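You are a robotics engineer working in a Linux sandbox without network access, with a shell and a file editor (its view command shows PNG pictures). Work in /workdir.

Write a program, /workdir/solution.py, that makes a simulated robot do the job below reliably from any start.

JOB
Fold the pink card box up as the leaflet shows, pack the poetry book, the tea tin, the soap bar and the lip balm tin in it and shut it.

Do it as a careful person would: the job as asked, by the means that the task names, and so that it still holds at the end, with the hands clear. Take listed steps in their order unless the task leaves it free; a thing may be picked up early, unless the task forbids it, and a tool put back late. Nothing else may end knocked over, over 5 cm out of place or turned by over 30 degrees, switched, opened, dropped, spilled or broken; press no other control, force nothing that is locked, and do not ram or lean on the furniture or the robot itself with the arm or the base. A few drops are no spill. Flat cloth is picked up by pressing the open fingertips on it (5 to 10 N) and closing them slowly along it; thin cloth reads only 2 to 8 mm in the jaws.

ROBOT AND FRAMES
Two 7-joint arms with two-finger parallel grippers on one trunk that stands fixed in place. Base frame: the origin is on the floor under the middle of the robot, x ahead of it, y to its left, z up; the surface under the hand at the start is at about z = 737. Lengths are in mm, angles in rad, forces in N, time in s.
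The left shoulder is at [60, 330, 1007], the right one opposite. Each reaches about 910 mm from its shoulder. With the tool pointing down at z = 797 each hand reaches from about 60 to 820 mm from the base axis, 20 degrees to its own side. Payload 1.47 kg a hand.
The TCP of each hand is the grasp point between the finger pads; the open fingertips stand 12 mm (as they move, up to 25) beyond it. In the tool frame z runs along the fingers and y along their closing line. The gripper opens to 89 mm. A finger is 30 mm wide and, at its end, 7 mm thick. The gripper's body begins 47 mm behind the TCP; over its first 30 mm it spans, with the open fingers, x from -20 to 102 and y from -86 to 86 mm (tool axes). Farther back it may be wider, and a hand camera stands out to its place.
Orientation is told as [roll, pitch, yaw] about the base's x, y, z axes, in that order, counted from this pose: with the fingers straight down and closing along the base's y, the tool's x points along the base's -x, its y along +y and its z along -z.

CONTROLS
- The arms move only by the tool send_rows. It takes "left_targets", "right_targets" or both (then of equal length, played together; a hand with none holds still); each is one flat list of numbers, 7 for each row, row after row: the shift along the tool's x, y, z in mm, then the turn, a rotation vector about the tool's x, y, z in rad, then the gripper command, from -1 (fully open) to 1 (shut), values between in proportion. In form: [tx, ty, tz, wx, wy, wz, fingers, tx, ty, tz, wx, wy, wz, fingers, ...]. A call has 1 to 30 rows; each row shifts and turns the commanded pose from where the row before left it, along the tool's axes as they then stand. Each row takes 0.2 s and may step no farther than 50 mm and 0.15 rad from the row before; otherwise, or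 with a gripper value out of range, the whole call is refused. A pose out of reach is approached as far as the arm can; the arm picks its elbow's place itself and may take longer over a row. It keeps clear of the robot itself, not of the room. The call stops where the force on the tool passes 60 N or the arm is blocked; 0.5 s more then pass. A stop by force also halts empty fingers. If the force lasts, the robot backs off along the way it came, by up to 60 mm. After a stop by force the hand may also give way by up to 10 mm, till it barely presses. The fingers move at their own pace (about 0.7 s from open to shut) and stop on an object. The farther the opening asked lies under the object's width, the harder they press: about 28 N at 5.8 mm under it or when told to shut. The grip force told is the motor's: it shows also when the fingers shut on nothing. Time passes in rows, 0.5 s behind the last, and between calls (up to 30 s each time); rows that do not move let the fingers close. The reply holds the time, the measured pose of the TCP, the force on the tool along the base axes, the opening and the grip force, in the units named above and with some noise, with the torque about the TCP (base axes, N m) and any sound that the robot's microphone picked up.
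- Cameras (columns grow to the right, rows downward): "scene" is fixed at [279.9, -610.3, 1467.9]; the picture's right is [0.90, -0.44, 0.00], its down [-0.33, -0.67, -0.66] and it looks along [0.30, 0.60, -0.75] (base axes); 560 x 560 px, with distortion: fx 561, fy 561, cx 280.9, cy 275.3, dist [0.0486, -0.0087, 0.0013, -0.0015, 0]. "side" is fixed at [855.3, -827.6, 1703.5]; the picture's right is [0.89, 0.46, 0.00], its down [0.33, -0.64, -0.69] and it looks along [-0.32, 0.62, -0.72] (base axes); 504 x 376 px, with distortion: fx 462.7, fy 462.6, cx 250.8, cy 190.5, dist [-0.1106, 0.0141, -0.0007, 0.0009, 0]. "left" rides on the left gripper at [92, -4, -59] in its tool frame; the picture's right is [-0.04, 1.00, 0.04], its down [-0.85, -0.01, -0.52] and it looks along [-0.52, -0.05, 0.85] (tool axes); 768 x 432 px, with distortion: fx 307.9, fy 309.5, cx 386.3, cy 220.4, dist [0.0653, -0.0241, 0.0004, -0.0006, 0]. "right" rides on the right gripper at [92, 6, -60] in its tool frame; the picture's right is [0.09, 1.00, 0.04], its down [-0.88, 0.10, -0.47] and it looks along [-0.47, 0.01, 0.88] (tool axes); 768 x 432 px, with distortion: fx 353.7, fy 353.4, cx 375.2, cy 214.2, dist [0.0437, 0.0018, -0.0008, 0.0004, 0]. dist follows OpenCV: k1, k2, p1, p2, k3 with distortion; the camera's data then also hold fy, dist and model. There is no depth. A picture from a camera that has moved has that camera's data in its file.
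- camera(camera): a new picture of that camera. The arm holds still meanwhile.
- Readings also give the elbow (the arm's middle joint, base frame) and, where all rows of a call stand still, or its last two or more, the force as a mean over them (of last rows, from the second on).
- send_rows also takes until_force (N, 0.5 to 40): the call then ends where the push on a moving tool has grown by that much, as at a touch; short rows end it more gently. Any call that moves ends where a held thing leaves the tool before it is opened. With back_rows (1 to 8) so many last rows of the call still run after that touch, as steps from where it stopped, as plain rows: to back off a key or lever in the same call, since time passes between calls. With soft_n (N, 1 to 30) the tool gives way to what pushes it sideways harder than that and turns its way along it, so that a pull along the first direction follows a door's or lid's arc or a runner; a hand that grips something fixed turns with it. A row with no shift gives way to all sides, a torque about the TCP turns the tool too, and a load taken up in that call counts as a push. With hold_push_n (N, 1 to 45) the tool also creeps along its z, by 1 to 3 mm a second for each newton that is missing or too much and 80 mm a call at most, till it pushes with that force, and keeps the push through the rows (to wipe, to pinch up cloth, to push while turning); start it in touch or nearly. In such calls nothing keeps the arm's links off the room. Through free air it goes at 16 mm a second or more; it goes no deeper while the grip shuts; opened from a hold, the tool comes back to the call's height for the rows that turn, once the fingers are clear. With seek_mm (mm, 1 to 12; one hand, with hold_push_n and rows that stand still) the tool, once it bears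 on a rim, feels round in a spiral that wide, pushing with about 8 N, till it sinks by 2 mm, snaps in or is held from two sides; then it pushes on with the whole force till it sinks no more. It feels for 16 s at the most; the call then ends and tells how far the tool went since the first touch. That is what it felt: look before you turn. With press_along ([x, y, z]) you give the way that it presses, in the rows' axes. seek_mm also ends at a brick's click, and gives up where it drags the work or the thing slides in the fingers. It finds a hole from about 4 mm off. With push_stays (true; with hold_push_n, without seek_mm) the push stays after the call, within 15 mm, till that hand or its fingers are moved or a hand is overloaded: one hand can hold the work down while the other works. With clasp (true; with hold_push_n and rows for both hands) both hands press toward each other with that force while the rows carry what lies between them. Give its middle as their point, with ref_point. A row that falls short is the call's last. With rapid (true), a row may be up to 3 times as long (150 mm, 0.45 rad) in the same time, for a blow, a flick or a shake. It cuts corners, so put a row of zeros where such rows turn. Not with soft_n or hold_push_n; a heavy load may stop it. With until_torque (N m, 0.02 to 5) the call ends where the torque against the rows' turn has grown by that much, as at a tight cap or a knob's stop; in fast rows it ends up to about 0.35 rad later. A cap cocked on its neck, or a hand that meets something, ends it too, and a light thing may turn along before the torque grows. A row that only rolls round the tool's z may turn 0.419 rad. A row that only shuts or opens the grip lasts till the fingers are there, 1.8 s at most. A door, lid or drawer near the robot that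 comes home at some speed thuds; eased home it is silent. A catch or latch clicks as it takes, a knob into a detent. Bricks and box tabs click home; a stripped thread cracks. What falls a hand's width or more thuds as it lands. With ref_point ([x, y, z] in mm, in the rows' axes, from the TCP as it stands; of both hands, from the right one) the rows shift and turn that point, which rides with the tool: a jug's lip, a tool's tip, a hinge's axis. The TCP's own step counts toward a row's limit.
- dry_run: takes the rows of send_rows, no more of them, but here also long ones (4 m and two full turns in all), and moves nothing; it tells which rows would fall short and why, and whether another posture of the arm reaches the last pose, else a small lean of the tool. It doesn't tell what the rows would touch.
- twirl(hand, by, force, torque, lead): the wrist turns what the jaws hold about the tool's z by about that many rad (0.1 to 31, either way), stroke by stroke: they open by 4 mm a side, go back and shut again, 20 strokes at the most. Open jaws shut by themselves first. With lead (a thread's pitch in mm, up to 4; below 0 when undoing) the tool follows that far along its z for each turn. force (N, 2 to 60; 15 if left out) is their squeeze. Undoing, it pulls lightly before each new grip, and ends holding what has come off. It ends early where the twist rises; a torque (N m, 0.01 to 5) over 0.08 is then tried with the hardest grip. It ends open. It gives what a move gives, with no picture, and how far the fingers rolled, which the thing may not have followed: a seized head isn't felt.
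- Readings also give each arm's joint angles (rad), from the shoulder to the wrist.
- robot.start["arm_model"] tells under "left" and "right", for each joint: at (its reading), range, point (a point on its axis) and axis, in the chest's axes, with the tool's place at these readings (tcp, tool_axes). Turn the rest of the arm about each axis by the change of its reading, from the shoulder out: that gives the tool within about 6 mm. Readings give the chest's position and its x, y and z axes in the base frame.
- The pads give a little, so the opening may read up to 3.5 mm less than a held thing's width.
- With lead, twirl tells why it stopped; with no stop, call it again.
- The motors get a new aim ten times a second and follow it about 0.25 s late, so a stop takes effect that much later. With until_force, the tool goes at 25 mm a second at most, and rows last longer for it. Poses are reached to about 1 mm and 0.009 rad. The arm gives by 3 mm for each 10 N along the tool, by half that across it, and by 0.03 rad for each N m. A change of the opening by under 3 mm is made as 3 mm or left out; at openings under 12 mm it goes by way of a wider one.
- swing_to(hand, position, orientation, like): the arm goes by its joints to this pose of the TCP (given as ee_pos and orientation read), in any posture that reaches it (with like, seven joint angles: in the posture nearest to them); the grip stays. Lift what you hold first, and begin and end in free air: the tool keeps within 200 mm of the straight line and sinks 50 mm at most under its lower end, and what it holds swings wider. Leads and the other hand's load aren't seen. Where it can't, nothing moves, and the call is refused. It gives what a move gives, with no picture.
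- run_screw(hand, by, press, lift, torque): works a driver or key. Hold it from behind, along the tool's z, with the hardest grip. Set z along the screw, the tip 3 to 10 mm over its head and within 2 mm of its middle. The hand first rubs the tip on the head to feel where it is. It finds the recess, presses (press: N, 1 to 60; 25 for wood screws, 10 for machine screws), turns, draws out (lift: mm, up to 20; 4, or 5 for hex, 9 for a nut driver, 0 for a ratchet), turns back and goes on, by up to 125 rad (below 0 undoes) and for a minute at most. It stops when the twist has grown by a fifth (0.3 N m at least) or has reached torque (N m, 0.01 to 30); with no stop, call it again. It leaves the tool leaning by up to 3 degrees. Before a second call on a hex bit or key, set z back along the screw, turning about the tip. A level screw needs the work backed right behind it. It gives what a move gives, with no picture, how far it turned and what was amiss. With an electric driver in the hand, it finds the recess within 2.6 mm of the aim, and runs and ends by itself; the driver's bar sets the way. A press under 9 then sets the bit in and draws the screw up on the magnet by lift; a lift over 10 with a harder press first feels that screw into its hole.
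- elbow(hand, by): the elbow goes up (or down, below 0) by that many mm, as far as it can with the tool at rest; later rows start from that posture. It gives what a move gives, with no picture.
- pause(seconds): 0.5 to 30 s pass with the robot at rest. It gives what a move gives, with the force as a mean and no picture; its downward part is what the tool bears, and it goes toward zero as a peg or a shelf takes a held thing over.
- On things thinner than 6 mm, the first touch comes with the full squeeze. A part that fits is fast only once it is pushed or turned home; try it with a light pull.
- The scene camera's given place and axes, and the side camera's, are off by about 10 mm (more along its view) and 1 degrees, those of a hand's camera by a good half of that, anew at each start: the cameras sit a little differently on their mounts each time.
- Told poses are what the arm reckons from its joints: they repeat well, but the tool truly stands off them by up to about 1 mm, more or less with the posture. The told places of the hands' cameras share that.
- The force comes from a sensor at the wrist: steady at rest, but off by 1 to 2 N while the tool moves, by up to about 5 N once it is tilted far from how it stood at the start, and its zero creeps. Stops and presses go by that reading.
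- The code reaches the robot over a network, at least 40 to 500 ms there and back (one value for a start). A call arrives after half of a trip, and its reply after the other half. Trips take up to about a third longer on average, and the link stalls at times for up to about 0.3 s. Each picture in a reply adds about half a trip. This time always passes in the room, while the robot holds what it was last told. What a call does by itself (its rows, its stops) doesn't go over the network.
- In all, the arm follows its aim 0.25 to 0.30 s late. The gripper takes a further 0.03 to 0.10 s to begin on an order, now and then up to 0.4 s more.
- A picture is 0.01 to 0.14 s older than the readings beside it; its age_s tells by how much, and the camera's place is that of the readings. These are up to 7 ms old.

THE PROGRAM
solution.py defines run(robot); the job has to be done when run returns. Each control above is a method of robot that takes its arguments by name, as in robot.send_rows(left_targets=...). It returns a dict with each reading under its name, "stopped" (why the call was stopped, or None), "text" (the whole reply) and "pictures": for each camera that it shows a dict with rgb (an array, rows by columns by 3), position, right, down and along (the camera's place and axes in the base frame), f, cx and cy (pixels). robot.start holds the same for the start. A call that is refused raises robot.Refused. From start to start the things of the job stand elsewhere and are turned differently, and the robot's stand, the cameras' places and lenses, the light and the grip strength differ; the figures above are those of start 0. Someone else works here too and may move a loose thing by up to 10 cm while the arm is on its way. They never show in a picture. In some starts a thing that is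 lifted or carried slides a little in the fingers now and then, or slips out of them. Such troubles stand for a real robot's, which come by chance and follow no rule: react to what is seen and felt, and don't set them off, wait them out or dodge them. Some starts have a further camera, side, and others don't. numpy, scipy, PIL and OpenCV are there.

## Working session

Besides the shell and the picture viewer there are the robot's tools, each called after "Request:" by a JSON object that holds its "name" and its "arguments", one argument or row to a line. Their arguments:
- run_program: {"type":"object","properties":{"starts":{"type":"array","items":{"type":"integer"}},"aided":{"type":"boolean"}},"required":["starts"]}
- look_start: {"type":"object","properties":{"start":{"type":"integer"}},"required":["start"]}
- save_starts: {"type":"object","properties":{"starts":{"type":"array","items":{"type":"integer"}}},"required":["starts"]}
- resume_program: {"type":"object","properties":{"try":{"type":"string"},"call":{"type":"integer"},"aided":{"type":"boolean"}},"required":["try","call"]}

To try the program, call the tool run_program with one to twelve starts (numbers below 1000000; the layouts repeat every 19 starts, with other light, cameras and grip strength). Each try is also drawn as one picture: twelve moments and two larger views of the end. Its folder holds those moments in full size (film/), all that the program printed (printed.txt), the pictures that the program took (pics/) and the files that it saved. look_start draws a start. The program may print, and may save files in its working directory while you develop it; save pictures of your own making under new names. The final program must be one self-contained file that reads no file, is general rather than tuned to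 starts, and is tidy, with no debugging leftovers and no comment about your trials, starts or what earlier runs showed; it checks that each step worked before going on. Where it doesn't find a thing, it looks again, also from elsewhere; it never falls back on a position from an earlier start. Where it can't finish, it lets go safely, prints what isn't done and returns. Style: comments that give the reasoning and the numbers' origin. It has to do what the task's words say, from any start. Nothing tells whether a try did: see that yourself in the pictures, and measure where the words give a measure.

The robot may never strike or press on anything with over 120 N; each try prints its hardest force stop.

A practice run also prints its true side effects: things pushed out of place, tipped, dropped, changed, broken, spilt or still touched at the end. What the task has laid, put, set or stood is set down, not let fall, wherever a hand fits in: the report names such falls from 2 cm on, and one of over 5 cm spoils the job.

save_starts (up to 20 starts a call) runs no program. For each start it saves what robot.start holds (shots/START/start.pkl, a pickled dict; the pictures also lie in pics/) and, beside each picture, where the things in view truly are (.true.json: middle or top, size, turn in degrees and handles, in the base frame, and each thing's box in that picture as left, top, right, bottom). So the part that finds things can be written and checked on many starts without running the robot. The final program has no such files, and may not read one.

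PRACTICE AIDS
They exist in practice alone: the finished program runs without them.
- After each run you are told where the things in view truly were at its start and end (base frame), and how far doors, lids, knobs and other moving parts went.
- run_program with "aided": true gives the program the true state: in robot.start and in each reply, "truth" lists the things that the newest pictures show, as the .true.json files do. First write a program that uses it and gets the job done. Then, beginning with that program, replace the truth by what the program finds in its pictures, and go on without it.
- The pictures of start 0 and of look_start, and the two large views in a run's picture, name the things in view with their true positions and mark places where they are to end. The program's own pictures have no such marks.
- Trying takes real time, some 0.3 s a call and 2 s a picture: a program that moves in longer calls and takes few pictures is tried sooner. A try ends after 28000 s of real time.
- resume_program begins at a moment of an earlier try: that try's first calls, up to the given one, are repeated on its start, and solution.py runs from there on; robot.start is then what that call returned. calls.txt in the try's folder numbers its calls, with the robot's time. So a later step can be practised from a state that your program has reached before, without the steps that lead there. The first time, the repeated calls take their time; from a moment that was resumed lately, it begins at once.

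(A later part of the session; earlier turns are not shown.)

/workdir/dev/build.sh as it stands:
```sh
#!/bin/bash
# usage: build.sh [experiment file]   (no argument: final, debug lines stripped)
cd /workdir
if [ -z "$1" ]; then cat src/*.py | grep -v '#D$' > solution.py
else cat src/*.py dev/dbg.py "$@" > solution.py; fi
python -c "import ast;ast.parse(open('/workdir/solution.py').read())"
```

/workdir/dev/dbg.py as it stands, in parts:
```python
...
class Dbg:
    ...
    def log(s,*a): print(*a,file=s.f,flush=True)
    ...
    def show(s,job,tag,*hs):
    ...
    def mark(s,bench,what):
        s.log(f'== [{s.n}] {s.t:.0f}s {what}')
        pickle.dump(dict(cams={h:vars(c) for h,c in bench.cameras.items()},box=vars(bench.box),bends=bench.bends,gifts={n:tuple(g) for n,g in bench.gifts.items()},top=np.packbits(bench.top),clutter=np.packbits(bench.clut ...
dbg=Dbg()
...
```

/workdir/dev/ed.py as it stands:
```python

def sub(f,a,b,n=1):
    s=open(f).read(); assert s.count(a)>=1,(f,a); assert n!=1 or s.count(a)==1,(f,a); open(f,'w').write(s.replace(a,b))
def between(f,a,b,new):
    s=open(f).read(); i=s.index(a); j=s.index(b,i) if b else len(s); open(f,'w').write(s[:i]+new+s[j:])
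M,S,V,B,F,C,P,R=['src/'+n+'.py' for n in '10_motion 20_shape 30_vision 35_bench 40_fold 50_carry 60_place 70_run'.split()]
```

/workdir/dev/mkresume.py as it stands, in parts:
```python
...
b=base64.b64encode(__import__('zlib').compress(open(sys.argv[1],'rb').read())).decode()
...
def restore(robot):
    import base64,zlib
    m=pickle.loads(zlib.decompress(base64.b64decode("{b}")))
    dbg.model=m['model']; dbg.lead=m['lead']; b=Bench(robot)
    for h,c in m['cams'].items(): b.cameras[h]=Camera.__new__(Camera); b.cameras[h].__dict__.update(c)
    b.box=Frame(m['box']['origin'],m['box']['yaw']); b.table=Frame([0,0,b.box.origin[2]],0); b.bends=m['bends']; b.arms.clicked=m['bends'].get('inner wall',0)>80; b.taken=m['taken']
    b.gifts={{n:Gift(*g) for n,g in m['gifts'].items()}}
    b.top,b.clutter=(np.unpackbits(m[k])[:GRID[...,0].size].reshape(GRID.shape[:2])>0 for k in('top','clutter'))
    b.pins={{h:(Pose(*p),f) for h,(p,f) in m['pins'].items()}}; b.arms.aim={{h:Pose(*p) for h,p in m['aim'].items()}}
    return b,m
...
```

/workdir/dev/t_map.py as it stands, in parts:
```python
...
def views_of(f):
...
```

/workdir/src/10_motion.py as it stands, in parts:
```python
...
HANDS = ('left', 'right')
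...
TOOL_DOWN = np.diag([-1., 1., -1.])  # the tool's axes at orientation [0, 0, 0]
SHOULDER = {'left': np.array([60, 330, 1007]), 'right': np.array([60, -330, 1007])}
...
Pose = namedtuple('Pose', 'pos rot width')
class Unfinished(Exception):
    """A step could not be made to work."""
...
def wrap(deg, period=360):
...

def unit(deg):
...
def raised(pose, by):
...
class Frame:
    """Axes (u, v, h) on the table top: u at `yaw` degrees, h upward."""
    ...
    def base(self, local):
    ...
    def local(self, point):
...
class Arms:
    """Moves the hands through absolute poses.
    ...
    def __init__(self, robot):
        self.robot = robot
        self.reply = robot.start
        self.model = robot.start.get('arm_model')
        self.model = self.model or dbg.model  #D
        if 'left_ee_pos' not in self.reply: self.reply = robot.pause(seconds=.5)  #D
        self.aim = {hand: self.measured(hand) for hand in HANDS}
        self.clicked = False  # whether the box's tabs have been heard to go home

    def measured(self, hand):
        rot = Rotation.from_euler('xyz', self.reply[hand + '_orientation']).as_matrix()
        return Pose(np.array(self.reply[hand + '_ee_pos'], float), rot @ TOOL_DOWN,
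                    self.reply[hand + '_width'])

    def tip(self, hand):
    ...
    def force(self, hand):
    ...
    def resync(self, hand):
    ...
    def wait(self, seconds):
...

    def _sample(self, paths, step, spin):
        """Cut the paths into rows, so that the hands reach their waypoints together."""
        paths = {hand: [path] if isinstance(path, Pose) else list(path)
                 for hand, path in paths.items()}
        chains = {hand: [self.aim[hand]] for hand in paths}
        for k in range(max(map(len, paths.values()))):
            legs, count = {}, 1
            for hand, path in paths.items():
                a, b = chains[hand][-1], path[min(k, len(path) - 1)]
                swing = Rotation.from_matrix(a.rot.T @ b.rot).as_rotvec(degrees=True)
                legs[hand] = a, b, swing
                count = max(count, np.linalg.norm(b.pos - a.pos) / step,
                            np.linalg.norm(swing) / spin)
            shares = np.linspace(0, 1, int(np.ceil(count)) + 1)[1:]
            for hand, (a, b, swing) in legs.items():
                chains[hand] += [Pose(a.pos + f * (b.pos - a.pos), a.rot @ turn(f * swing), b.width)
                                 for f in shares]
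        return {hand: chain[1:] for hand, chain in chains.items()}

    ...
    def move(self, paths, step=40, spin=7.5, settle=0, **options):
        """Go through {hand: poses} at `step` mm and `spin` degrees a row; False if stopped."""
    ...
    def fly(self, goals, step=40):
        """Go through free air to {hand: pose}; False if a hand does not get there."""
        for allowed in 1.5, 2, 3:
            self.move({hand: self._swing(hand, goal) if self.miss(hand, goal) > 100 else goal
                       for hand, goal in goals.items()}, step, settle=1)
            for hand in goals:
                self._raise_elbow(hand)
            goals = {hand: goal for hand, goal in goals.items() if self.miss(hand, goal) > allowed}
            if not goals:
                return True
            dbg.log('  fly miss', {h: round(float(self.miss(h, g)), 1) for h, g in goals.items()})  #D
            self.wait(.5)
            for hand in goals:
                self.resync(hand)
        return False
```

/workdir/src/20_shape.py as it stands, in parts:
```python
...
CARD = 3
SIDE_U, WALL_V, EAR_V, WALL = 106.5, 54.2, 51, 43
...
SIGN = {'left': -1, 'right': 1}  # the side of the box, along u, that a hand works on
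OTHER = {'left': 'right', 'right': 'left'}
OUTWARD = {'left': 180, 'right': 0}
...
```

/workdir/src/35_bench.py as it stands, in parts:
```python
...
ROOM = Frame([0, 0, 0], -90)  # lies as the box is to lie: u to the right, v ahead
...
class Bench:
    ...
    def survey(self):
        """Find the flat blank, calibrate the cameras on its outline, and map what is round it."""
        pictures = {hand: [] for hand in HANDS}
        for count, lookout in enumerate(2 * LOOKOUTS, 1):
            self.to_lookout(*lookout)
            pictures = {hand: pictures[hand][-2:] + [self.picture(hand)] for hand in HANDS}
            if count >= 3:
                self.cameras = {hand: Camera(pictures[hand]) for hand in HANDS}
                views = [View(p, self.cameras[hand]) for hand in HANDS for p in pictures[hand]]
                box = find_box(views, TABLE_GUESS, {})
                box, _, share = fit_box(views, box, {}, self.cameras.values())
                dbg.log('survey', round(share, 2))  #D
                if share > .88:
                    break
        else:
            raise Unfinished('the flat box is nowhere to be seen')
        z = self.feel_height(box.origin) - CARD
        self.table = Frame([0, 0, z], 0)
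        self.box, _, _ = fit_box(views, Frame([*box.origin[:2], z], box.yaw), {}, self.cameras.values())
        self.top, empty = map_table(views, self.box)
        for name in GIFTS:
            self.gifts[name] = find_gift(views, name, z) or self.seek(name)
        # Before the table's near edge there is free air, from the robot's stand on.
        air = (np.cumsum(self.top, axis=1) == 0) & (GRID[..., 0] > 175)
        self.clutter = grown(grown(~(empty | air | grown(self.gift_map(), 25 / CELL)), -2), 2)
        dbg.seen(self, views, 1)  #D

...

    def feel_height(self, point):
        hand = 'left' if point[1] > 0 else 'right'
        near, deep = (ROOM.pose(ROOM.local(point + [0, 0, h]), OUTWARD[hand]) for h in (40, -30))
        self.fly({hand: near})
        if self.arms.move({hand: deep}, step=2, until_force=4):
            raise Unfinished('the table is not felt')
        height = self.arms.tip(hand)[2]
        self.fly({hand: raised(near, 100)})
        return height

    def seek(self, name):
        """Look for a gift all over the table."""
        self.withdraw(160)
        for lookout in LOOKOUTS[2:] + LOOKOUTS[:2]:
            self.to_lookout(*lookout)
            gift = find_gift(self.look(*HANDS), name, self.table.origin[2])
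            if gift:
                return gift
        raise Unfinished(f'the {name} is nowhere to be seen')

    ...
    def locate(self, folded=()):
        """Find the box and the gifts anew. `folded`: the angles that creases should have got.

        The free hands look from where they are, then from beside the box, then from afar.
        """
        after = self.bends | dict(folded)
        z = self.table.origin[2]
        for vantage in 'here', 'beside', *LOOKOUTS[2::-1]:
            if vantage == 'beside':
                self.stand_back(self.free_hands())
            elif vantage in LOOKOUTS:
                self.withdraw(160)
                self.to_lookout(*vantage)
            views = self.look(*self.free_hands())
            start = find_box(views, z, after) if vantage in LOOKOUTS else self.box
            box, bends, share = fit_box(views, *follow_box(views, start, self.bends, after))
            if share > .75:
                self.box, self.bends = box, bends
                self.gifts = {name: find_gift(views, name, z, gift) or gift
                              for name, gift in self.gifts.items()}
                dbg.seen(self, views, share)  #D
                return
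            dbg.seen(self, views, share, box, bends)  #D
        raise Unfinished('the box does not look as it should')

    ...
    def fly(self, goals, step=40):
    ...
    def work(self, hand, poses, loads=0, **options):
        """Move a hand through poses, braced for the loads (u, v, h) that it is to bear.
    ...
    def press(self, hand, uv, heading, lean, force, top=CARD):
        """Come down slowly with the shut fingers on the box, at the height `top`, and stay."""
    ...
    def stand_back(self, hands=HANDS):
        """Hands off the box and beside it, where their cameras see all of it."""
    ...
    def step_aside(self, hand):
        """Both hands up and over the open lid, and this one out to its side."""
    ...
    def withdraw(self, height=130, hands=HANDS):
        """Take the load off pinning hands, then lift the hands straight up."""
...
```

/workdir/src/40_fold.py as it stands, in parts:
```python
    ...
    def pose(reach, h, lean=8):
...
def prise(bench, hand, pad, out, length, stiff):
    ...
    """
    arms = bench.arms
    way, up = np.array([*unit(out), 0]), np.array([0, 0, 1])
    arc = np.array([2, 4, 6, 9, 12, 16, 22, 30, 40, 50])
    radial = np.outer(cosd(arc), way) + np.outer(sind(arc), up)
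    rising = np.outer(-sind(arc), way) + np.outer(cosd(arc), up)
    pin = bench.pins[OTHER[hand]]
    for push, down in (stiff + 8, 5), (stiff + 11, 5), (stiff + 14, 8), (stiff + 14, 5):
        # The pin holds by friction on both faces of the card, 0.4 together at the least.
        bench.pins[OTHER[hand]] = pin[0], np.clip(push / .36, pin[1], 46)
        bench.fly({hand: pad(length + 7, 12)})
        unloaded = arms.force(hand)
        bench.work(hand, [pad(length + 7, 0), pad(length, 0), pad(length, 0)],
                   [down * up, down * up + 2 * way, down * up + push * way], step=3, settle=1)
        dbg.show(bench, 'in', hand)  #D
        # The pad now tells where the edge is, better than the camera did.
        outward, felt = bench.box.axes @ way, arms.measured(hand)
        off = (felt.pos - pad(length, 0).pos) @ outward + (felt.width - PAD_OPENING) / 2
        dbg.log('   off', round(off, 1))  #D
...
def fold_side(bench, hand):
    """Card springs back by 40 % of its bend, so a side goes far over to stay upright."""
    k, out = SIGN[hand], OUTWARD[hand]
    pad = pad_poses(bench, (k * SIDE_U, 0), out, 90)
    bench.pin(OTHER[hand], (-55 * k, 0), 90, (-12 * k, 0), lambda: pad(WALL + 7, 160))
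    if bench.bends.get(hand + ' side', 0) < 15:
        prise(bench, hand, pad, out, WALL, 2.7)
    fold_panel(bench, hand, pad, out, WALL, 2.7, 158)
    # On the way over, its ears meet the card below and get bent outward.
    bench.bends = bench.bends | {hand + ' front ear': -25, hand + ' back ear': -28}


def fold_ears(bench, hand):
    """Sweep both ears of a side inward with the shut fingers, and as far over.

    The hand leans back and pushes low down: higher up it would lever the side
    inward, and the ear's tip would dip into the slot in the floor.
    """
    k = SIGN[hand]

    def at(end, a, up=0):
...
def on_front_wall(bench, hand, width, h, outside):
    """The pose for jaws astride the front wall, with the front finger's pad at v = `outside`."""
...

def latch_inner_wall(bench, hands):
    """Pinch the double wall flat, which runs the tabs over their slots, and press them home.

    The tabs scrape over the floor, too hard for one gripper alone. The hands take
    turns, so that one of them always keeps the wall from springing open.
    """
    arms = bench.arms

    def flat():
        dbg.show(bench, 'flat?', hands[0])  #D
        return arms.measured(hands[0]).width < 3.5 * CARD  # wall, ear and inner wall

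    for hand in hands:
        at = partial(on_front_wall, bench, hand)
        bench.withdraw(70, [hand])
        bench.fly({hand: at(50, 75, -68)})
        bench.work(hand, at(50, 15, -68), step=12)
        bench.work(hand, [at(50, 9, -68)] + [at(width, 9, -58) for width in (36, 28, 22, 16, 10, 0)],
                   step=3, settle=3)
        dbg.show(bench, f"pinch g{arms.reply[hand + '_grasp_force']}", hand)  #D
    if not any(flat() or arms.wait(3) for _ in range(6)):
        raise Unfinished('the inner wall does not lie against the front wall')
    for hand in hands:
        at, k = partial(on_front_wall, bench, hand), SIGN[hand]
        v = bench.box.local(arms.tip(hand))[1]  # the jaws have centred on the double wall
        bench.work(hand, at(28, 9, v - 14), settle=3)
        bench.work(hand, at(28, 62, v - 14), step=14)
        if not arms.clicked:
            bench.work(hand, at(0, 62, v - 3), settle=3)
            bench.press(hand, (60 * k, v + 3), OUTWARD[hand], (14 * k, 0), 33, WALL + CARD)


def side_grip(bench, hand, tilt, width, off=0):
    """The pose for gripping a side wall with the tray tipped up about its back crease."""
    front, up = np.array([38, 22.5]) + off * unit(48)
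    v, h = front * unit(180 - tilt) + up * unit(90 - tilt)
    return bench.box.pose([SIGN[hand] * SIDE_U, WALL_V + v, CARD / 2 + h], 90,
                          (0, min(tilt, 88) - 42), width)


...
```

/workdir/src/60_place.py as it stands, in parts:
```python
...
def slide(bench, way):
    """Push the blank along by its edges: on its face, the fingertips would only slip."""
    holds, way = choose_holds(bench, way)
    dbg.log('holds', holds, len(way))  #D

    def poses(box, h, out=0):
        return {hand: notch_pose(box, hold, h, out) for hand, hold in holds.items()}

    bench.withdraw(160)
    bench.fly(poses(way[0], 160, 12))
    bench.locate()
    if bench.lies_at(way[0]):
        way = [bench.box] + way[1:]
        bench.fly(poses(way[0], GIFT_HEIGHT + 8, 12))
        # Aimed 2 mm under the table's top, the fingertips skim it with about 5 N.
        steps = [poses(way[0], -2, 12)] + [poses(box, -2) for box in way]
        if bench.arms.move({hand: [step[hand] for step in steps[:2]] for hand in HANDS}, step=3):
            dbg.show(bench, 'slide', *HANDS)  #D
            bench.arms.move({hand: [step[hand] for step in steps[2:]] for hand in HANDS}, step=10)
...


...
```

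```bash
cd /workdir; python dev/sum.py 057 | cut -c1-200
```

```text
# 057_start1064 The box is folded, packed and shut.
== [127] 313s fold the front wall up
   [131] TEXT stopped in row 3 (right hand): the held thing left the tool
== [171] 419s fold the back wall up
   [178] seen v19 0.78 err[-1.6 -0.7] 0.1
== [355] 852s shut the lid
   STATE BW=87 FW=89 IW=84 LBE=89 LFE=90 LLW=93 LS=91 L=91 LF=88 RBE=89 RFE=90 RLW=93 RS=91 WT=95
   elbows 2.0
# 057_start1067 he commanded pose is now the measured one. Not done: fold the front wall up, roll the inner wall in, fold the back wall up, fold the right wing, fold the left wing, fold the flap, set 
== [118] 257s fold the right side up
   [125] POOR v12 0.62 err[-0.7 0.3] 0.1 left back ear=-28/-17
   [138] POOR v14 0.68 err[-0.7 0. ] 0.2 left back ear=-28/-17
== [193] 431s fold the front wall up
   [204] TEXT stopped in row 15 (right hand): the arm was blocked
   [204] STOP l tip[ 19.7 -119.8 1.9] F[0.1 0.3 0.1] w31.9 r tip[41.2 2. 7.3] F[-0.1 -1.4 3.3] w0.0 box[ -0.8 -10.3 -1.6] -85 0
   TROUBLE the left hand was stopped: stopped in row 15 (right hand): the arm was blocked
   WRONG ['front wall', 'wall top']
   [227] TEXT stopped in row 15 (right hand): the arm was blocked
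   [227] STOP l tip[ 18.8 -121.2 1.7] F[0.2 0.4 0.5] w31.9 r tip[41.4 1.9 7. ] F[ 0.2 -1.3 4.2] w0.0 box[-0.5 -9.8 -1.6] -86 0
   TROUBLE the left hand was stopped: stopped in row 15 (right hand): the arm was blocked
   WRONG ['front wall']
   [252] TEXT stopped in row 15 (right hand): the arm was blocked
   [252] STOP l tip[ 18.3 -119.7 1.3] F[0.3 0.5 1. ] w31.9 r tip[42.8 2.3 7.1] F[ 0.3 -1.3 3.2] w0.0 box[ 0.8 -9.6 -1.6] -86 0
   TROUBLE the left hand was stopped: stopped in row 15 (right hand): the arm was blocked
   WRONG ['front wall', 'wall top']
   STATE BW=0 FW=-1 IW=-2 LBE=88 LFE=87 LLW=0 LS=83 L=0 LF=-0 RBE=87 RFE=88 RLW=0 RS=84 WT=-2
   elbows 1.0
# 057_start1071 The box is folded, packed and shut.
== [404] 979s shut the lid
   STATE BW=87 FW=89 IW=84 LBE=89 LFE=90 LLW=92 LS=91 L=91 LF=88 RBE=89 RFE=90 RLW=91 RS=90 WT=95
   elbows 5.0
# 057_start1072 The box is folded, packed and shut.
   [37] lowered 14.2 l tip[-237.1 277.9 18.1] F[-0.2 0.2 0. ] w37.6 box[-1.5 0.1 1.1] -43 0
== [87] 169s fold the left side up
   [103] seen v10 0.79 err[1.6 0.4] -0.5
== [171] 363s fold the front wall up
   [175] TEXT stopped in row 4 (left hand): the held thing left the tool
== [186] 398s roll the inner wall in
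   [209] TEXT stopped in row 10 (left hand): the force on the tool passed its limit at 60 N
   [209] STOP l tip[-59.7 -53.8 8. ] F[-0.9 -0.4 0.8] w9.1 r tip[ 60.3 -49.3 49.7] F[ 1.6 -0.6 3.7] w0.0 IW=101 WT=80 box[-0.1 -3.6 1.1] -86 0
   TROUBLE the right hand was stopped: stopped in row 10 (left hand): the force on the tool passed its limit at 60 N
== [322] 701s pack the tea tin
   pick tea tin right 104 0 [ 723. -159.]
== [405] 863s shut the lid
   STATE BW=87 FW=89 IW=97 LBE=89 LFE=90 LLW=92 LS=90 L=92 LF=87 RBE=89 RFE=90 RLW=92 RS=90 WT=82
   elbows 4.0
# 057_start1076 The box is folded, packed and shut.
   [66] TEXT stopped in row 13 (left hand): the force on the tool passed its limit at 60 N
   [75] TEXT stopped in row 14 (left hand): the force on the tool passed its limit at 60 N
   [86] TEXT stopped in row 14 (left hand): the force on the tool passed its limit at 60 N
   [95] TEXT stopped in row 15 (left hand): the force on the tool passed its limit at 60 N
== [127] 208s fold the left side up
   TWISTED right [2.311, -0.223, -1.679, 2.117, -0.26, 1.014, 0.028]
   TWISTED now right [0.075, -0.536, 0.019, 2.227, 0.003, 1.452, 0.087]
== [287] 556s fold the right wing
   [298] POOR v33 0.74 err[0.4 1.1] 0.3
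   [311] seen v35 0.76 err[-0.2 0.1] -0.2
== [411] 811s pack the poetry book
   [429] lowered 4.9 l tip[24.2 3.5 11.8] F[-0.1 -0.6 0.3] w58.0 box[1.7 1.4 1.6] -83 0
== [439] 861s pack the lip balm tin
   pick lip balm tin right 382 0 [ 717. -138.]
== [480] 939s shut the lid
   STATE BW=87 FW=89 IW=84 LBE=89 LFE=90 LLW=92 LS=90 L=93 LF=86 RBE=89 RFE=90 RLW=93 RS=90 WT=95
   elbows 5.0
# 057_start1077 The box is folded, packed and shut.
   pick poetry book left 347 0 [539.6 225.8]
== [74] 152s fold the right side up
   [81] POOR v09 0.71 err[-0.2 1.2] 0.2 left front ear=-21/-16 left back ear=-24/-16
== [187] 416s fold the back wall up
   [192] POOR v22 0.74 err[ 0.1 -0.1] 0.2
== [297] 677s pack the tea tin
   [311] lowered 3.4 l tip[-20.1 5.2 10.4] F[-0.7 -0.3 0.4] w62.1 box[ 0.6 -2.3 0.1] -86 0
== [369] 819s shut the lid
   STATE BW=87 FW=89 IW=88 LBE=89 LFE=90 LLW=91 LS=90 L=93 LF=87 RBE=89 RFE=90 RLW=92 RS=89 WT=90
   elbows 0
# 057_start1078 The box is folded, packed and shut.
   [20] TEXT stopped in row 14 (left hand): the force on the tool passed its limit at 60 N
== [179] 406s fold the back wall up
   TWISTED left [-1.716, 0.346, 2.133, 2.246, -0.328, 1.114, 2.173]
   TWISTED now left [0.08, -0.532, 0.012, 2.225, 0.003, 1.45, 0.093]
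== [362] 822s shut the lid
   STATE BW=87 FW=89 IW=84 LBE=89 LFE=90 LLW=93 LS=90 L=93 LF=86 RBE=89 RFE=90 RLW=92 RS=90 WT=95
   elbows 2.0
# 057_start1081 The box is folded, packed and shut.
== [183] 421s fold the back wall up
   TWISTED left [-2.094, 0.281, 2.501, 2.302, -0.182, 1.072, 2.115]
   TWISTED now left [0.087, -0.532, 0.0, 2.225, 0.005, 1.449, 0.084]
== [366] 844s shut the lid
   STATE BW=87 FW=89 IW=86 LBE=89 LFE=90 LLW=93 LS=90 L=93 LF=86 RBE=89 RFE=90 RLW=93 RS=90 WT=93
   elbows 4.0
```

```bash
cd /workdir && grep -v elbow runs/057_start1067/log.txt | cut -c1-190 | awk '/^==.*left side|^==.*front wall/{n=0;f=1} f&&n<9{print;n++}'; head -3 runs/057_start1067/log.txt; echo; grep -v "^way" runs/057_start1076/log.txt | awk '/^holds/{f=1} f&&n<26{print;n++}' | cut -c1-230; echo;  sed -n 3,14p runs/057_start1078/log.txt | cut -c1-230; echo; grep -v elbow runs/057_start1072/log.txt | cut -c1-290 | awk '/^==.*roll/{n=0;f=1} f&&n<12{print;n++}'
```

```text
== [96] 200s fold the left side up
[100] press r tip[55.1 -1.4 1.8] F[-3.2 1.8 24.5] w0.0 box[ 0.7 0.6 -1.6] -85 0
[101] seen v10 0.90 err[-1.3 -0.3] 0.2
[103] in l tip[-128.9 -1.4 2.9] F[-1.9 0.9 2.7] w32.3 box[ 1.3 0.3 -1.6] -85 0
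   off -4.5
[104] lifted l tip[-113.9 -2.8 34.7] F[-0.1 0.3 0.2] w31.9 box[-2.7 0.3 -1.6] -85 0
  fly miss {'left': 1.7}
[109] in l tip[-134.3 -1. 0.4] F[-14.6 0.1 3.7] w34.3 box[-2.7 0.3 -1.6] -85 0
   off 1.7
== [193] 431s fold the front wall up
[196] in l tip[ 19.5 -122.3 2.2] F[-0.2 0.1 0.4] w31.9 LBE=88 box[-0.6 -0.3 -1.6] -85 0
   off -7.6
[197] lifted l tip[ 19.6 -106.8 38.6] F[0.1 0.4 0.4] w31.9 box[-0.7 -5.3 -1.6] -85 0
[200] in l tip[ 19.7 -120.3 2.8] F[0.2 0.3 0.3] w31.9 box[-0.7 -5.3 -1.6] -85 0
   off -9.4
[201] lifted l tip[ 18.7 -106. 38.3] F[ 0.3 -0.1 0.2] w31.9 box[-0.7 -9.3 -1.6] -85 0
  [204] TEXT stopped in row 15 (right hand): the arm was blocked; the commanded pose is now the measured one
[204] STOP l tip[ 19.7 -119.8 1.9] F[0.1 0.3 0.1] w31.9 r tip[41.2 2. 7.3] F[-0.1 -1.4 3.3] w0.0 box[ -0.8 -10.3 -1.6] -85 0
  [1] elbow right -149 z1236 j[ 1.4 -0.8 -0.5  2.3 -0.3  1.6 -2. ] 2.5
  [2] TEXT right hand out of reach, approached as far as the arm can: row 1
  [2] elbow right -52 z1260 j[ 1.  -0.7 -0.2  2.3 -0.1  1.5 -2.3] 4.0

holds {'left': Hold(notch=(137.5, 109, 25), side=-1, heading=0), 'right': Hold(notch=(120, -115, -45), side=1, heading=180)} 29
[47] seen v04 1.00 err[-0.3 0.6] 0.2
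  fly miss {'right': 1.7}
[51] slide l tip[-137.8 109.7 -0.2] F[-1.2 1.2 2.7] w0.0 r tip[ 120.3 -115. 0.1] F[ 1.7 -2.1 3.9] w0.0 box[ 0.3 -0.6 1.6] -40 0
[53] slid l tip[-170.2 124. -0. ] F[-2.1 -0.7 3.7] w0.0 r tip[-132.6 -216.9 -2.1] F[ 0. -0.4 -0.3] w0.0 box[-139.8 -45.3 1.6] -81 0
  fly miss {'left': 1.7, 'right': 2.2}
[59] seen v05 1.00 err[0.5 0.5] 0.1
holds {'left': Hold(notch=(120, -115, -45), side=-1, heading=0), 'right': Hold(notch=(137.5, 109, 25), side=1, heading=180)} 29
  fly miss {'left': 1.6}
[64] seen v06 0.99 err[0.6 0.6] -0.1
  [66] TEXT stopped in row 13 (left hand): the force on the tool passed its limit at 60 N (the readings are from after the stop); the commanded pose is now the measured one
[66] slid l tip[-126.8 -121.3 -0.1] F[0.3 0.3 0.7] w0.0 r tip[147.2 113.9 0.1] F[-0.2 -0.3 1.1] w0.0 box[-0.6 -0.6 1.6] -81 0
[70] seen v07 0.99 err[0.7 0.7] -0.1
holds {'left': Hold(notch=(120, -115, -45), side=-1, heading=0), 'right': Hold(notch=(137.5, 109, 25), side=1, heading=180)} 29
[73] seen v08 0.99 err[0.8 0.5] -0.1
  [75] TEXT stopped in row 14 (left hand): the force on the tool passed its limit at 60 N (the readings are from after the stop); the commanded pose is now the measured one
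[75] slid l tip[-121.1 -116.4 0. ] F[-0.1 0.6 0.6] w0.0 r tip[139.2 110.9 0.3] F[ 0.1 -0. -0.2] w0.0 box[-0.8 -0.5 1.6] -81 0
  fly miss {'right': 1.5}
[81] seen v09 0.98 err[0.7 0.6] -0.1
holds {'left': Hold(notch=(120, -115, -45), side=-1, heading=0), 'right': Hold(notch=(137.5, 109, 25), side=1, heading=180)} 29
[84] seen v10 0.99 err[0.5 0.7] -0.1
  [86] TEXT stopped in row 14 (left hand): the force on the tool passed its limit at 60 N (the readings are from after the stop); the commanded pose is now the measured one
[86] slid l tip[-124.5 -119.9 -0.1] F[0.1 0.1 0.6] w0.0 r tip[145. 112.6 0.3] F[ 0.6 -0.8 0.5] w0.0 box[-0.5 -0.7 1.6] -81 0
[90] seen v11 0.98 err[0.6 0.7] -0.0
holds {'left': Hold(notch=(120, -115, -45), side=-1, heading=0), 'right': Hold(notch=(137.5, 109, 25), side=1, heading=180)} 29
[93] seen v12 0.99 err[0.7 0.6] -0.1

goal [406.   30.  731.9] -88 left
way [(array([433.8,  16.2]), -95), (array([406.1,  35.6]), -95), (array([406.,  30.]), -88), (array([406.,  30.]), -88)] 0
holds {'left': Hold(notch=(120, -115, -45), side=-1, heading=0), 'right': Hold(notch=(137.5, 109, 25), side=1, heading=180)} 29
  fly miss {'right': 1.7}
[18] seen v02 0.96 err[-1.3 -0.1] -0.1
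  [20] TEXT stopped in row 14 (left hand): the force on the tool passed its limit at 60 N (the readings are from after the stop); the commanded pose is now the measured one
[20] slid l tip[-121.1 -115.1 0. ] F[ 0.1 -0.1 0.3] w0.0 r tip[137.8 109.4 0. ] F[-0.3 -0.3 1. ] w0.0 box[1.3 0.1 1.1] -95 0
  fly miss {'right': 1.6}
[26] seen v03 0.95 err[-1.1 -0.1] 0.1
way [(array([434. ,  18.1]), -95), (array([406.1,  35.5]), -95), (array([406.,  30.]), -88), (array([406.,  30.]), -88)] 0
holds {'left': Hold(notch=(120, -115, -45), side=-1, heading=0), 'right': Hold(notch=(137.5, 109, 25), side=1, heading=180)} 29
[29] seen v04 0.97 err[-1. -0.] 0.0

== [186] 398s roll the inner wall in
[190] rolled l tip[-20.5 -25.1 17.3] F[0.2 5.7 8.6] w0.0 FW=90 IW=56 LFE=90 LS=90 RFE=91 RS=91 WT=98 box[ 0. -1.6 1.1] -86 0
[192] press l tip[-21.1 -18.6 4.8] F[ 1.1 3.5 19.2] w0.0 RFE=90 box[ 0. -1.6 1.1] -86 0
[197] pinch g26.0 r tip[ 59.8 -54.1 8.5] F[ 1. -2.1 0.4] w9.1 IW=109 WT=71 box[-0.1 -2.6 1.1] -86 0
  fly miss {'left': 1.7}
[204] pinch g27.7 l tip[-59.4 -53.2 8.9] F[-2. 0.6 2.5] w9.1 box[-0.1 -2.6 1.1] -86 0
[204] flat? r tip[ 60.5 -53.3 8.5] F[ 2.6 -1.4 -0.6] w9.1 box[-0.1 -2.6 1.1] -86 0
  [209] TEXT stopped in row 10 (left hand): the force on the tool passed its limit at 60 N (the readings are from after the stop); the commanded pose is now the measured one
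[209] STOP l tip[-59.7 -53.8 8. ] F[-0.9 -0.4 0.8] w9.1 r tip[ 60.3 -49.3 49.7] F[ 1.6 -0.6 3.7] w0.0 IW=101 WT=80 box[-0.1 -3.6 1.1] -86 0
TROUBLE the right hand was stopped: stopped in row 10 (left hand): the force on the tool passed its limit at 60 N (the readings are from after the stop); the commanded pose is now the measured one
  [210] TEXT heard: click, click
[214] seen v22 1.00 err[0.7 0.6] -0.3 wall top=91/81 inner wall=88/98
```

```bash
cd /workdir && grep -c "limit at 60" runs/04[1248]_*/log.txt runs/05*/log.txt | grep -v ":0"; grep -A4 "holds {'left': Hold(notch=(120, -115, -45), side=-1, heading=0" runs/04[1248]_*/log.txt runs/05[17]*/log.txt | grep "slide l" | cut -c6-150; sed -n 64,68p runs/057_start1076/calls.txt; cat runs/057_start1076/printed.txt; grep -v elbow runs/057_start1067/log.txt | head -3 | cut -c1-150; grep -h "press . tip.*55" runs/05[17]*/log.txt | cut -c1-120 | awk '{print $4,$5,$6,$NF,$(NF-2)}' | tr '\n' ';'
```

```text
runs/055_start1062/log.txt:2
runs/057_start1072/log.txt:2
runs/057_start1076/log.txt:4
runs/057_start1078/log.txt:1
042_start1038/log.txt-[78] slide l tip[-120.2 -115.5 0.1] F[-1.4 -0.9 3.6] w0.0 r tip[137.2 108.7 0.2] F[1.3 0.8 2. ] w0.0 box[0.6 0.3 1.6] -81 0
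042_start1040/log.txt-[23] slide l tip[-120.4 -115.1 0. ] F[-2.5 -1.8 4.9] w0.0 r tip[136.7 109.7 -0.1] F[1.3 0.9 2. ] w0.0 box[-0.4 0.1 1.1] -95
044_start1047/log.txt-[18] slide l tip[-120.3 -116.9 0.2] F[-2.6 -3.4 8. ] w0.0 r tip[138.5 111. 0. ] F[2.3 0. 4.2] w0.0 box[-0.3 -0.4 1.1] -78 0
051_start1059/log.txt-[18] slide l tip[-119.9 -115.1 0.1] F[-1.8 -0.7 5.8] w0.0 r tip[137.3 110.3 0.4] F[1.6 0.3 4.5] w0.0 box[0.6 1.1 1.8] -95 0
051_start1061/log.txt-[21] slide l tip[-120.6 -115.2 -1.1] F[-1.8 -1.7 5. ] w0.0 r tip[138.1 110.3 -0.1] F[2. 1.1 4. ] w0.0 box[ 2.1 -0.2 0.7] -9
057_start1071/log.txt-[75] slide l tip[-120.2 -114.7 -0.8] F[-3.5 -2. 6.9] w0.0 r tip[137.8 110.2 -0.2] F[ 1.9 -0.1 3. ] w0.0 box[-0.6 -0.8 1. ] 
057_start1072/log.txt-[66] slide l tip[-119.3 -115.9 0.2] F[-1. -3.4 7.6] w0.0 r tip[137.9 109.3 0.1] F[1.5 0.1 2.2] w0.0 box[-1.1 -1. 1.1] -84 0
057_start1076/log.txt-[104] slide l tip[-119.9 -114.8 0. ] F[-2. -1.6 7.5] w0.0 r tip[138. 110.3 0. ] F[2.2 0.1 4. ] w0.0 box[-0.7 -0.6 1.6] -81 
057_start1078/log.txt-[31] slide l tip[-120.8 -115.3 -0.1] F[-4.1 -3.3 9.8] w0.0 r tip[136.9 109.1 -0.2] F[ 1. -0.7 3.3] w0.0 box[ 0. -0.1 1.1] -
64 124.0 s camera
65 126.3 s send_rows
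66 129.4 s send_rows
67 130.8 s send_rows
68 132.4 s send_rows
The box is folded, packed and shut.
  [2] TEXT right hand out of reach, approached as far as the arm can: row 1
survey 0.99
[13] seen v01 1.00 err[0.2 1.1] 0.1
tip[55. 0.1 2.9] 0 1.8];tip[55.7 -0.4 3.2] 0 1.8];tip[-55.2 0.2 2.7] 0 1.8];tip[55.6 -0.2 2.7] 0 1.3];tip[-55.6 0.6 2.6] 0 1.3];tip[-55.5 -0.7 1.5] 0 0.7];tip[55.2 -0.5 1.6] 0 0.3];tip[-55.3 0.8 2.4] 0 0.3];tip[-55.1 0.6 2.6] 0 1.9];tip[-55.1 0.7 2.7] 0 1.9];tip[-55.1 -1.2 2.5] 0 1.8];tip[55.5 -0. 2.8] 0 1.8];tip[55.1 -1.4 1.8] 0 -1.6];tip[-55. -0.6 -0.1] 0 -1.6];tip[55. -1.1 2.6] 0 ];tip[-55.1 -0.4 3.3] 0 1.1];tip[-55. -1.1 2.7] 0 1.6];tip[55. 0.1 2.5] 0 0.1];tip[-55.1 -0.4 1.8] 0 0.1];tip[55.4 0.3 3.7] 0 2.1];
```

```bash
cd /workdir && cat > /tmp/e.py <<'E'
def run(robot):
    robot=dbg.wrap(robot); A=Arms(robot); h='left'; p0=A.aim[h]
    def sh(t): dbg.log(t,A.tip(h)-p0.pos,A.force(h),A.reply[h+'_width'],A.reply['stopped'], np.array(A.reply[h+'_joint angles'])*100)
    d=np.array([*unit(-81+45),0])
    for trial in range(3):
        low=raised(p0,-28)
        ok=A.move({h:[low,low._replace(pos=low.pos+10*d)]},step=3); sh('down')
        if not ok: dbg.log([l for l in A.reply['text'].split('\n') if not l.startswith(('left','right'))])
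        A.move({h:p0},step=10,settle=2)
    A.move({h:raised(p0,-22)},step=3); sh('22')
    for z in 24,25,26,27,28,29,30: A.move({h:raised(p0,-z)},step=3,settle=3); sh(z)
    A.move({h:p0},step=10,settle=2)
E
dev/build.sh /tmp/e.py
```

```text
(no output)
```

Request:
{"name": "resume_program", "arguments": {
  "try": "057_start1076",
  "call": 65
}}

```text
start 1076: the program ran to its end; ended at 155 s after 15 calls; force stops 1, the hardest at 68 N; side effects: none; picture: runs/058_start1076/film.png
truly, at the start (base frame, mm): pink card box middle [559.0, 35.0, 736.0], turned -40.0 degrees; poetry book middle [379.0, 172.0, 742.0], turned 151.0 degrees; pink card box inside top [560.0, 37.0, 737.0], turned -40.0 degrees; tea tin middle [723.0, -121.0, 744.0], turned -178.0 degrees; soap bar middle [447.0, 230.0, 744.0], turned 116.0 degrees; lip balm tin middle [809.0, -106.0, 743.0], turned -137.0 degrees; pink card box left back ear middle [509.0, 175.0, 736.0], turned to 0.0 degrees (shut 90.0, open 0.0); pink card box left lid wing middle [565.0, 225.0, 736.0], turned to 0.0 degrees (shut 90.0, open 0.0); pink card box left side middle [461.0, 118.0, 736.0], turned to 0.0 degrees (shut 90.0, open 0.0); pink card box left front ear middle [411.0, 58.0, 736.0], turned to -0.0 degrees (shut 90.0, open 0.0); pink card box inner wall middle [478.0, -60.0, 736.0], turned to -0.0 degrees (shut 90.0, open 0.0); pink card box wall top middle [494.0, -42.0, 736.0], turned to -0.0 degrees (shut 90.0, open 0.0); pink card box back wall middle [607.0, 93.0, 736.0], turned to -0.0 degrees (shut 90.0, open 0.0); pink card box front wall middle [510.0, -23.0, 736.0], turned to -0.0 degrees (shut 90.0, open 0.0); pink card box lid middle [653.0, 147.0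, 736.0], turned to -0.0 degrees (shut 90.0, open 0.0); pink card box right front ear middle [606.0, -107.0, 736.0], turned to -0.0 degrees (shut 90.0, open 0.0)
truly, at the end (base frame, mm): pink card box middle [423.0, 91.0, 736.0], turned -81.0 degrees; poetry book middle [613.0, 331.0, 742.0], turned 151.0 degrees; pink card box inside top [425.0, 91.0, 737.0], turned -81.0 degrees; tea tin middle [723.0, -121.0, 744.0], turned -178.0 degrees; soap bar middle [518.0, 348.0, 744.0], turned 117.0 degrees; lip balm tin middle [809.0, -106.0, 743.0], turned -137.0 degrees; pink card box right back ear middle [517.0, -24.0, 736.0], turned to 0.0 degrees (shut 90.0, open 0.0); pink card box left front ear middle [326.0, 205.0, 736.0], turned to 0.0 degrees (shut 90.0, open 0.0); pink card box right lid wing middle [588.0, -2.0, 736.0], turned to 0.0 degrees (shut 90.0, open 0.0); pink card box right side middle [443.0, -36.0, 736.0], turned to 0.0 degrees (shut 90.0, open 0.0); pink card box left side middle [403.0, 217.0, 736.0], turned to 0.0 degrees (shut 90.0, open 0.0); pink card box inner wall middle [300.0, 71.0, 736.0], turned to 0.0 degrees (shut 90.0, open 0.0); pink card box wall top middle [324.0, 75.0, 736.0], turned to 0.0 degrees (shut 90.0, open 0.0); pink card box front wall middle [348.0, 79.0, 736.0], turned to -0.0 degrees (shut 90.0, open 0.0); pink card box lid middle [568.0, 113.0, 736.0], turned to 0.0 degrees (shut 90.0, open 0.0); pink card box back wall middle [498.0, 102.0, 736.0], turned to -0.0 degrees (shut 90.0, open 0.0)
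truly, parts that move: pink card box left back ear turns from 90 (shut) to 0 (open) degrees: 0 at the start, 0 to 0 on the way, -0 at the end; pink card box left lid wing turns from 90 (shut) to 0 (open) degrees: 0 at the start, 0 to 0 on the way, -0 at the end; pink card box left side turns from 90 (shut) to 0 (open) degrees: 0 at the start, 0 to 0 on the way, 0 at the end; pink card box left front ear turns from 90 (shut) to 0 (open) degrees: -0 at the start, -0 to -0 on the way, 0 at the end; pink card box inner wall turns from 90 (shut) to 0 (open) degrees: -0 at the start, -0 to -0 on the way, 0 at the end; pink card box wall top turns from 90 (shut) to 0 (open) degrees: -0 at the start, -0 to -0 on the way, 0 at the end; pink card box back wall turns from 90 (shut) to 0 (open) degrees: -0 at the start, -0 to -0 on the way, -0 at the end; pink card box front wall turns from 90 (shut) to 0 (open) degrees: -0 at the start, -0 to -0 on the way, -0 at the end
```

```bash
cd /workdir && cat $(ls -d runs/* | tail -1)/log.txt | cut -c1-420
```

```text
down [  8.9  -6.3 -50.6] [-0.7 -0.1  3. ] 0.0 None [ 73.1 -15.2 -22.3 296.2 -12.   32.8 -79.9]
down [  9.1  -6.4 -50.7] [-2.   1.7  7.2] 0.0 None [ 73.  -15.  -22.2 296.2 -11.5  32.8 -80.5]
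  [5] TEXT stopped in row 14 (left hand): the force on the tool passed its limit at 68 N (the readings are from after the stop); the commanded pose is now the measured one
down [  5.   -3.1 -50.8] [0.  0.3 0.8] 0.0 stopped in row 14 (left hand): the force on the tool passed its limit at 68 N (the readings are from after the stop); the commanded pose is now the measured one [ 71.7 -16.8 -21.5 297.8 -12.7  32.8 -79.8]
['time: 139.6', 'chest position: [0.2, 0.2, 1006.9]', 'chest axes: [[1.0, 0.0, 0.0], [0.0, 1.0, 0.0], [0.0, 0.0, 1.0]]', 'stops so far: 1, the hardest at 68 N', 'stopped in row 14 (left hand): the force on the tool passed its limit at 68 N (the readings are from after the stop); the commanded pose is now the measured one']
22 [  0.2   0.1 -45.6] [0.1 0.  0.1] 0.0 None [ 70.3 -21.5 -20.6 299.7 -14.3  35.8 -78.7]
24 [  0.    0.2 -47.7] [-0.2  0.   0.3] 0.0 None [ 70.3 -20.4 -20.8 299.8 -14.3  34.6 -78.7]
25 [ -0.1   0.2 -48.8] [ 0.  -0.2  0.3] 0.0 None [ 70.3 -19.9 -20.8 299.8 -14.1  33.9 -78.9]
26 [  0.1   0.3 -49.8] [ 0.2 -0.2  0.4] 0.0 None [ 70.5 -19.4 -20.8 299.8 -14.   33.3 -78.9]
27 [  0.2   0.2 -50.6] [ 0.  -0.2  1.1] 0.0 None [ 70.5 -18.8 -20.8 299.8 -14.   32.8 -79.1]
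28 [  0.2   0.2 -50.6] [-0.7  0.5  3.8] 0.0 None [ 70.7 -18.8 -20.9 299.8 -13.8  32.8 -79.2]
29 [  0.2   0.2 -50.7] [-1.6  1.5  6.7] 0.0 None [ 70.7 -18.8 -21.1 299.8 -13.4  32.6 -79.6]
30 [  0.2   0.2 -50.7] [-2.5  2.  10. ] 0.0 None [ 70.7 -18.7 -21.1 299.8 -13.4  32.6 -79.6]
```

```bash
cd /workdir; python - <<'E'
import glob,re,numpy as np
for f in sorted(glob.glob('runs/04[48]_*/log.txt')+glob.glob('runs/05[17]_*/log.txt')):
    o=[];a=None
    for l in open(f):
        m=re.findall(r'tip\[([^\]]*)\] F\[([^\]]*)\]',l)
        if len(m)==2 and ' slid' in l:
            v=[(float(t.split()[2]),float(F.split()[2])) for t,F in m]
            if 'slide' in l: a=v
            elif a: o.append(' '.join(f"{p[0]:.1f}{'*' if p[1]<1.2 else ''}>{q[0]:.1f}{'*' if q[1]<1.2 else ''}" for p,q in zip(a,v))); a=None
    print(f[5:18],' | '.join(o))
E
```

```text
044_start1045 0.6>0.6 0.1>0.1
044_start1046 -0.1>-0.2 0.0>0.1 | -0.2>-0.2 0.0>0.0 | -0.2>-0.2 -0.2>0.0
044_start1047 0.2>0.1 0.0>0.1
044_start1048 -0.1>-0.3 -0.3>-0.3
044_start1049 0.3>0.3 -1.0>-0.9*
044_start1050 0.1>0.1 0.1>0.2
048_start1051 0.2>0.0 0.2>0.1 | 0.1>0.1 0.2>0.0 | 0.2>0.0 0.1>0.1 | 0.1>0.2 0.2>0.2
048_start1052 -0.1>0.0 0.0>0.0
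048_start1053 0.1>0.0 0.2>-1.1*
048_start1054 0.0>0.2 2.0>2.2
048_start1055 -0.1>-0.3 -1.0>-0.7 | -0.1>-0.1 -0.8>-0.8 | -0.1>-0.2 -0.8>-0.7
048_start1056 0.3>0.2 0.5>0.3
048_start1057 -0.1>-0.4 0.3>-1.8*
051_start1058 0.6>0.8 -0.3>0.3 | 0.6>0.7 0.0>-0.1 | 0.6>0.8 0.0>-0.1 | 0.6>0.6 0.0>0.1
051_start1059 0.1>0.1 0.4>0.2
051_start1060 -0.1>-0.1 0.1>-0.2
051_start1061 -1.1>-1.1 -0.1>-0.1
051_start1062 0.2>-0.2 -1.1>-1.0 | -0.2>-0.1 -1.1>-1.1
051_start1063 0.2>0.3 0.8>0.6 | 0.2>0.2 0.7>0.5 | 0.0>0.3 0.5>0.7
057_start1064 -0.4>-0.6 -0.2>0.2
057_start1067 -0.3>0.1 0.1>-0.5 | -2.1*>-1.5* -0.4>-0.6
057_start1071 -0.7>-0.8 -0.1>0.2 | -0.9>-0.6 -0.2>-0.4 | -0.8>-0.9 -0.2>-0.2 | -0.8>-0.8 0.0>-0.2
057_start1072 0.7>0.4 -0.1>-1.3* | 0.2>0.4 0.1>0.0
057_start1076 -0.2>-0.0 0.1>-2.1* | 0.0>0.0 0.0>-0.3
057_start1077 -1.1*>-0.9* 0.3>0.2
057_start1078 -0.1>0.1 -0.2>0.0
057_start1081 0.2>0.1 0.9>0.9 | 0.5>0.3 1.0>1.0
```

```bash
cd /workdir && grep -v "elbow\|fly miss\|row 1$" runs/057_start1072/log.txt | sed -n 2,18p | cut -c1-170; cat > /tmp/p.py <<'E'
exec(open('/workdir/dev/ed.py').read())
sub(M,"""        self.aim = {hand: self.measured(hand) for hand in HANDS}
""","""        self.bias = dict.fromkeys(HANDS, 0)  # how much higher a hand stands than it reads
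        self.aim = {hand: self.measured(hand) for hand in HANDS}
""")
sub(M,"""        return Pose(np.array(self.reply[hand + '_ee_pos'], float), rot @ TOOL_DOWN,
                    self.reply[hand + '_width'])
""","""        pos = np.add(self.reply[hand + '_ee_pos'], [0, 0, self.bias[hand]])
        return Pose(pos, rot @ TOOL_DOWN, self.reply[hand + '_width'])
""")
sub(B,"""        z = self.feel_height(box.origin) - CARD
        self.table = Frame([0, 0, z], 0)
""","""        z = self.feel_table(box)
""")
between(B,"    def feel_height","    def seek",'''    def feel_table(self, box):
        """Touch the blank's floor with either hand, as their heights read up to 3 mm apart."""
        arms, heights = self.arms, {}
        spots = box.base(list(product((-70, 70), (-20, 20), [0])))
        for hand in HANDS:
            spot = min(spots, key=lambda spot: np.linalg.norm(spot - SHOULDER[hand]))
            near, deep = (ROOM.pose(ROOM.local(spot + [0, 0, h]), OUTWARD[hand]) for h in (40, -30))
            self.step_aside(OTHER[hand])
            self.fly({hand: raised(near, 100)})
            self.fly({hand: near})
            if arms.move({hand: deep}, step=2, until_force=4):
                raise Unfinished('the table is not felt')
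            heights[hand] = arms.tip(hand)[2] - CARD
        z = np.mean(list(heights.values()))
        dbg.log('heights', heights)  #D
        self.table = Frame([0, 0, z], 0)
        for hand in HANDS:
            arms.bias[hand] = z - heights[hand]
            arms.resync(hand)
        self.withdraw(160)
        return z

''')
sub(B,"share > .75","share > .7")
sub(F,"pin[1], 46)","pin[1], 41)")
sub(F,"""        # The pin holds by friction on both faces of the card, 0.4 together at the least.
""","""        # The pin holds by friction on both faces of the card, 0.4 together at the least.
        # Past about 45 N, its arm gives so far that it counts as blocked.
""")
between(F,"    # On the way over, its ears","def fold_ears",'''    # On the way over, its ears meet the card below and get bent outward.
    bench.stand_back([hand])
    bench.locate({hand + ' side': 88, hand + ' front ear': -25, hand + ' back ear': -25})


''')
between(F,"def latch_inner_wall","def side_grip",'''def latch_inner_wall(bench, hands):
    """Pinch the double wall flat, which runs the tabs over their slots, and press them home.

    The hands take turns, so that one of them always keeps the wall from springing open.
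    """
    arms = bench.arms

    def flat():
        return arms.measured(hands[0]).width < 3.5 * CARD  # wall, ear and inner wall

    for hand in hands:
        at = partial(on_front_wall, bench, hand)
        bench.withdraw(70, [hand])
        bench.fly({hand: at(50, 75, -68)})
        bench.work(hand, at(50, 15, -68), step=12)
        closing = [at(width, 9, -58) for width in (36, 28, 22, 16, 10, 0)]
        bench.work(hand, [at(50, 9, -68)] + closing, step=3, settle=3)
        dbg.show(bench, f"pinch g{arms.reply[hand + '_grasp_force']}", hand)  #D
    # The tabs scrape over the floor so hard that it may take both grippers some seconds.
    for _ in range(6):
        if not flat():
            arms.wait(3)
            dbg.show(bench, 'CREEP', hands[0])  #D
    if not flat():
        raise Unfinished('the inner wall does not lie against the front wall')
    middles = {hand: bench.box.local(arms.tip(hand))[1] for hand in hands}  # of the double wall
    arms.move({hand: on_front_wall(bench, hand, 28, 9, v - 14) for hand, v in middles.items()}, settle=3)
    for hand, v in middles.items():
        at, k = partial(on_front_wall, bench, hand), SIGN[hand]
        bench.work(hand, at(28, 62, v - 14), step=14)
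        if not (arms.clicked and bench.pins):
            bench.work(hand, at(0, 62, v - 3), settle=3)
            bench.press(hand, (60 * k, v + 3), OUTWARD[hand], (14 * k, 0), 32, WALL + CARD)


''')
sub(P,"""        # Aimed 2 mm under the table's top, the fingertips skim it with about 5 N.
        steps = [poses(way[0], -2, 12)] + [poses(box, -2) for box in way]
""","""        bench.arms.settle(HANDS)
        # The fingertips stay just off the table: dragged over it, they chatter.
        steps = [poses(way[0], .8, 12)] + [poses(box, .8) for box in way]
""")
sub(M,"""            self.wait(.5)
            for hand in goals:
                self.resync(hand)
""","""            self.settle(goals)
""")
sub(M,"""    def _sample(""",'''    def settle(self, hands):
        """Let free hands come to rest, and reckon on from where they then are."""
        self.wait(.5)
        for hand in hands:
            self.resync(hand)

    def _sample(''')
sub('dev/dbg.py',"taken=bench.taken,","taken=bench.taken,bias=bench.arms.bias,")
sub('dev/mkresume.py',"b.bends=m['bends'];","b.bends=m['bends']; b.arms.bias=m.get('bias',b.arms.bias);")
E
python /tmp/p.py; python dev/t_map.py runs/057_start1072
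```

```text
[13] seen v01 1.00 err[ 1.5 -0.1] 0.2
goal [418.   50.  739.9] -86 left
way [(array([545. ,  -5.1]), -42), (array([431.5,  22.1]), -42), (array([418.,  50.]), -86), (array([418.,  50.]), -86)] 0
pick poetry book left 288 0 [356.5 166.3]
[18] gift poetry book h0 v02 [-256.2 -1.6] 61 [56.2 38.2] true[-256.4 -2.8 9.1] 60 [56.0, 37.0] 0
[21] gripped 38.2 l tip[-257.4 -1.8 4.5] F[-0.2 -0.1 0.4] w36.9 box[-1.5 0.1 1.1] -43 0
park poetry book [507. 303.] 0.24026310387240812
[24] lowered 1.0 l tip[-236.3 202.6 4.9] F[-0.4 0.1 0.3] w36.9 box[-1.5 0.1 1.1] -43 0
pick lip balm tin left 345 0 [451.  205.6]
[31] gift lip balm tin h0 v03 [-213.4 91.6] 56 [38.6 38.5] true[-212.7 91.5 9.1] -65 [38.0, 38.0] 0
[34] gripped 38.6 l tip[-212.9 91.1 4.5] F[-0.2 -0.2 0. ] w37.6 box[-1.5 0.1 1.1] -43 0
park lip balm tin [558. 360.] -6.804083374843678
[37] lowered 14.2 l tip[-237.1 277.9 18.1] F[-0.2 0.2 0. ] w37.6 box[-1.5 0.1 1.1] -43 0
park lip balm tin [450. 285.] -14.579614905490704
[40] lowered 0.3 l tip[-265.5 149.5 4.2] F[-0.6 0.2 0.6] w37.6 box[-1.5 0.1 1.1] -43 0
holds {'left': Hold(notch=(137.5, 109, 25), side=-1, heading=0), 'right': Hold(notch=(120, -115, -45), side=1, heading=180)} 29
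[47] seen v04 1.00 err[1.2 0.3] 0.2/workdir/dev/t_map.py:13: RuntimeWarning: All-NaN slice encountered
  im=np.nanmedian([[sample(v.picture['rgb'][...,c],v.project(X),np.nan) for c in (2,1,0)] for v in V],0).transpose(1,2,0); im=np.nan_to_num(im).astype('u1').copy()
```

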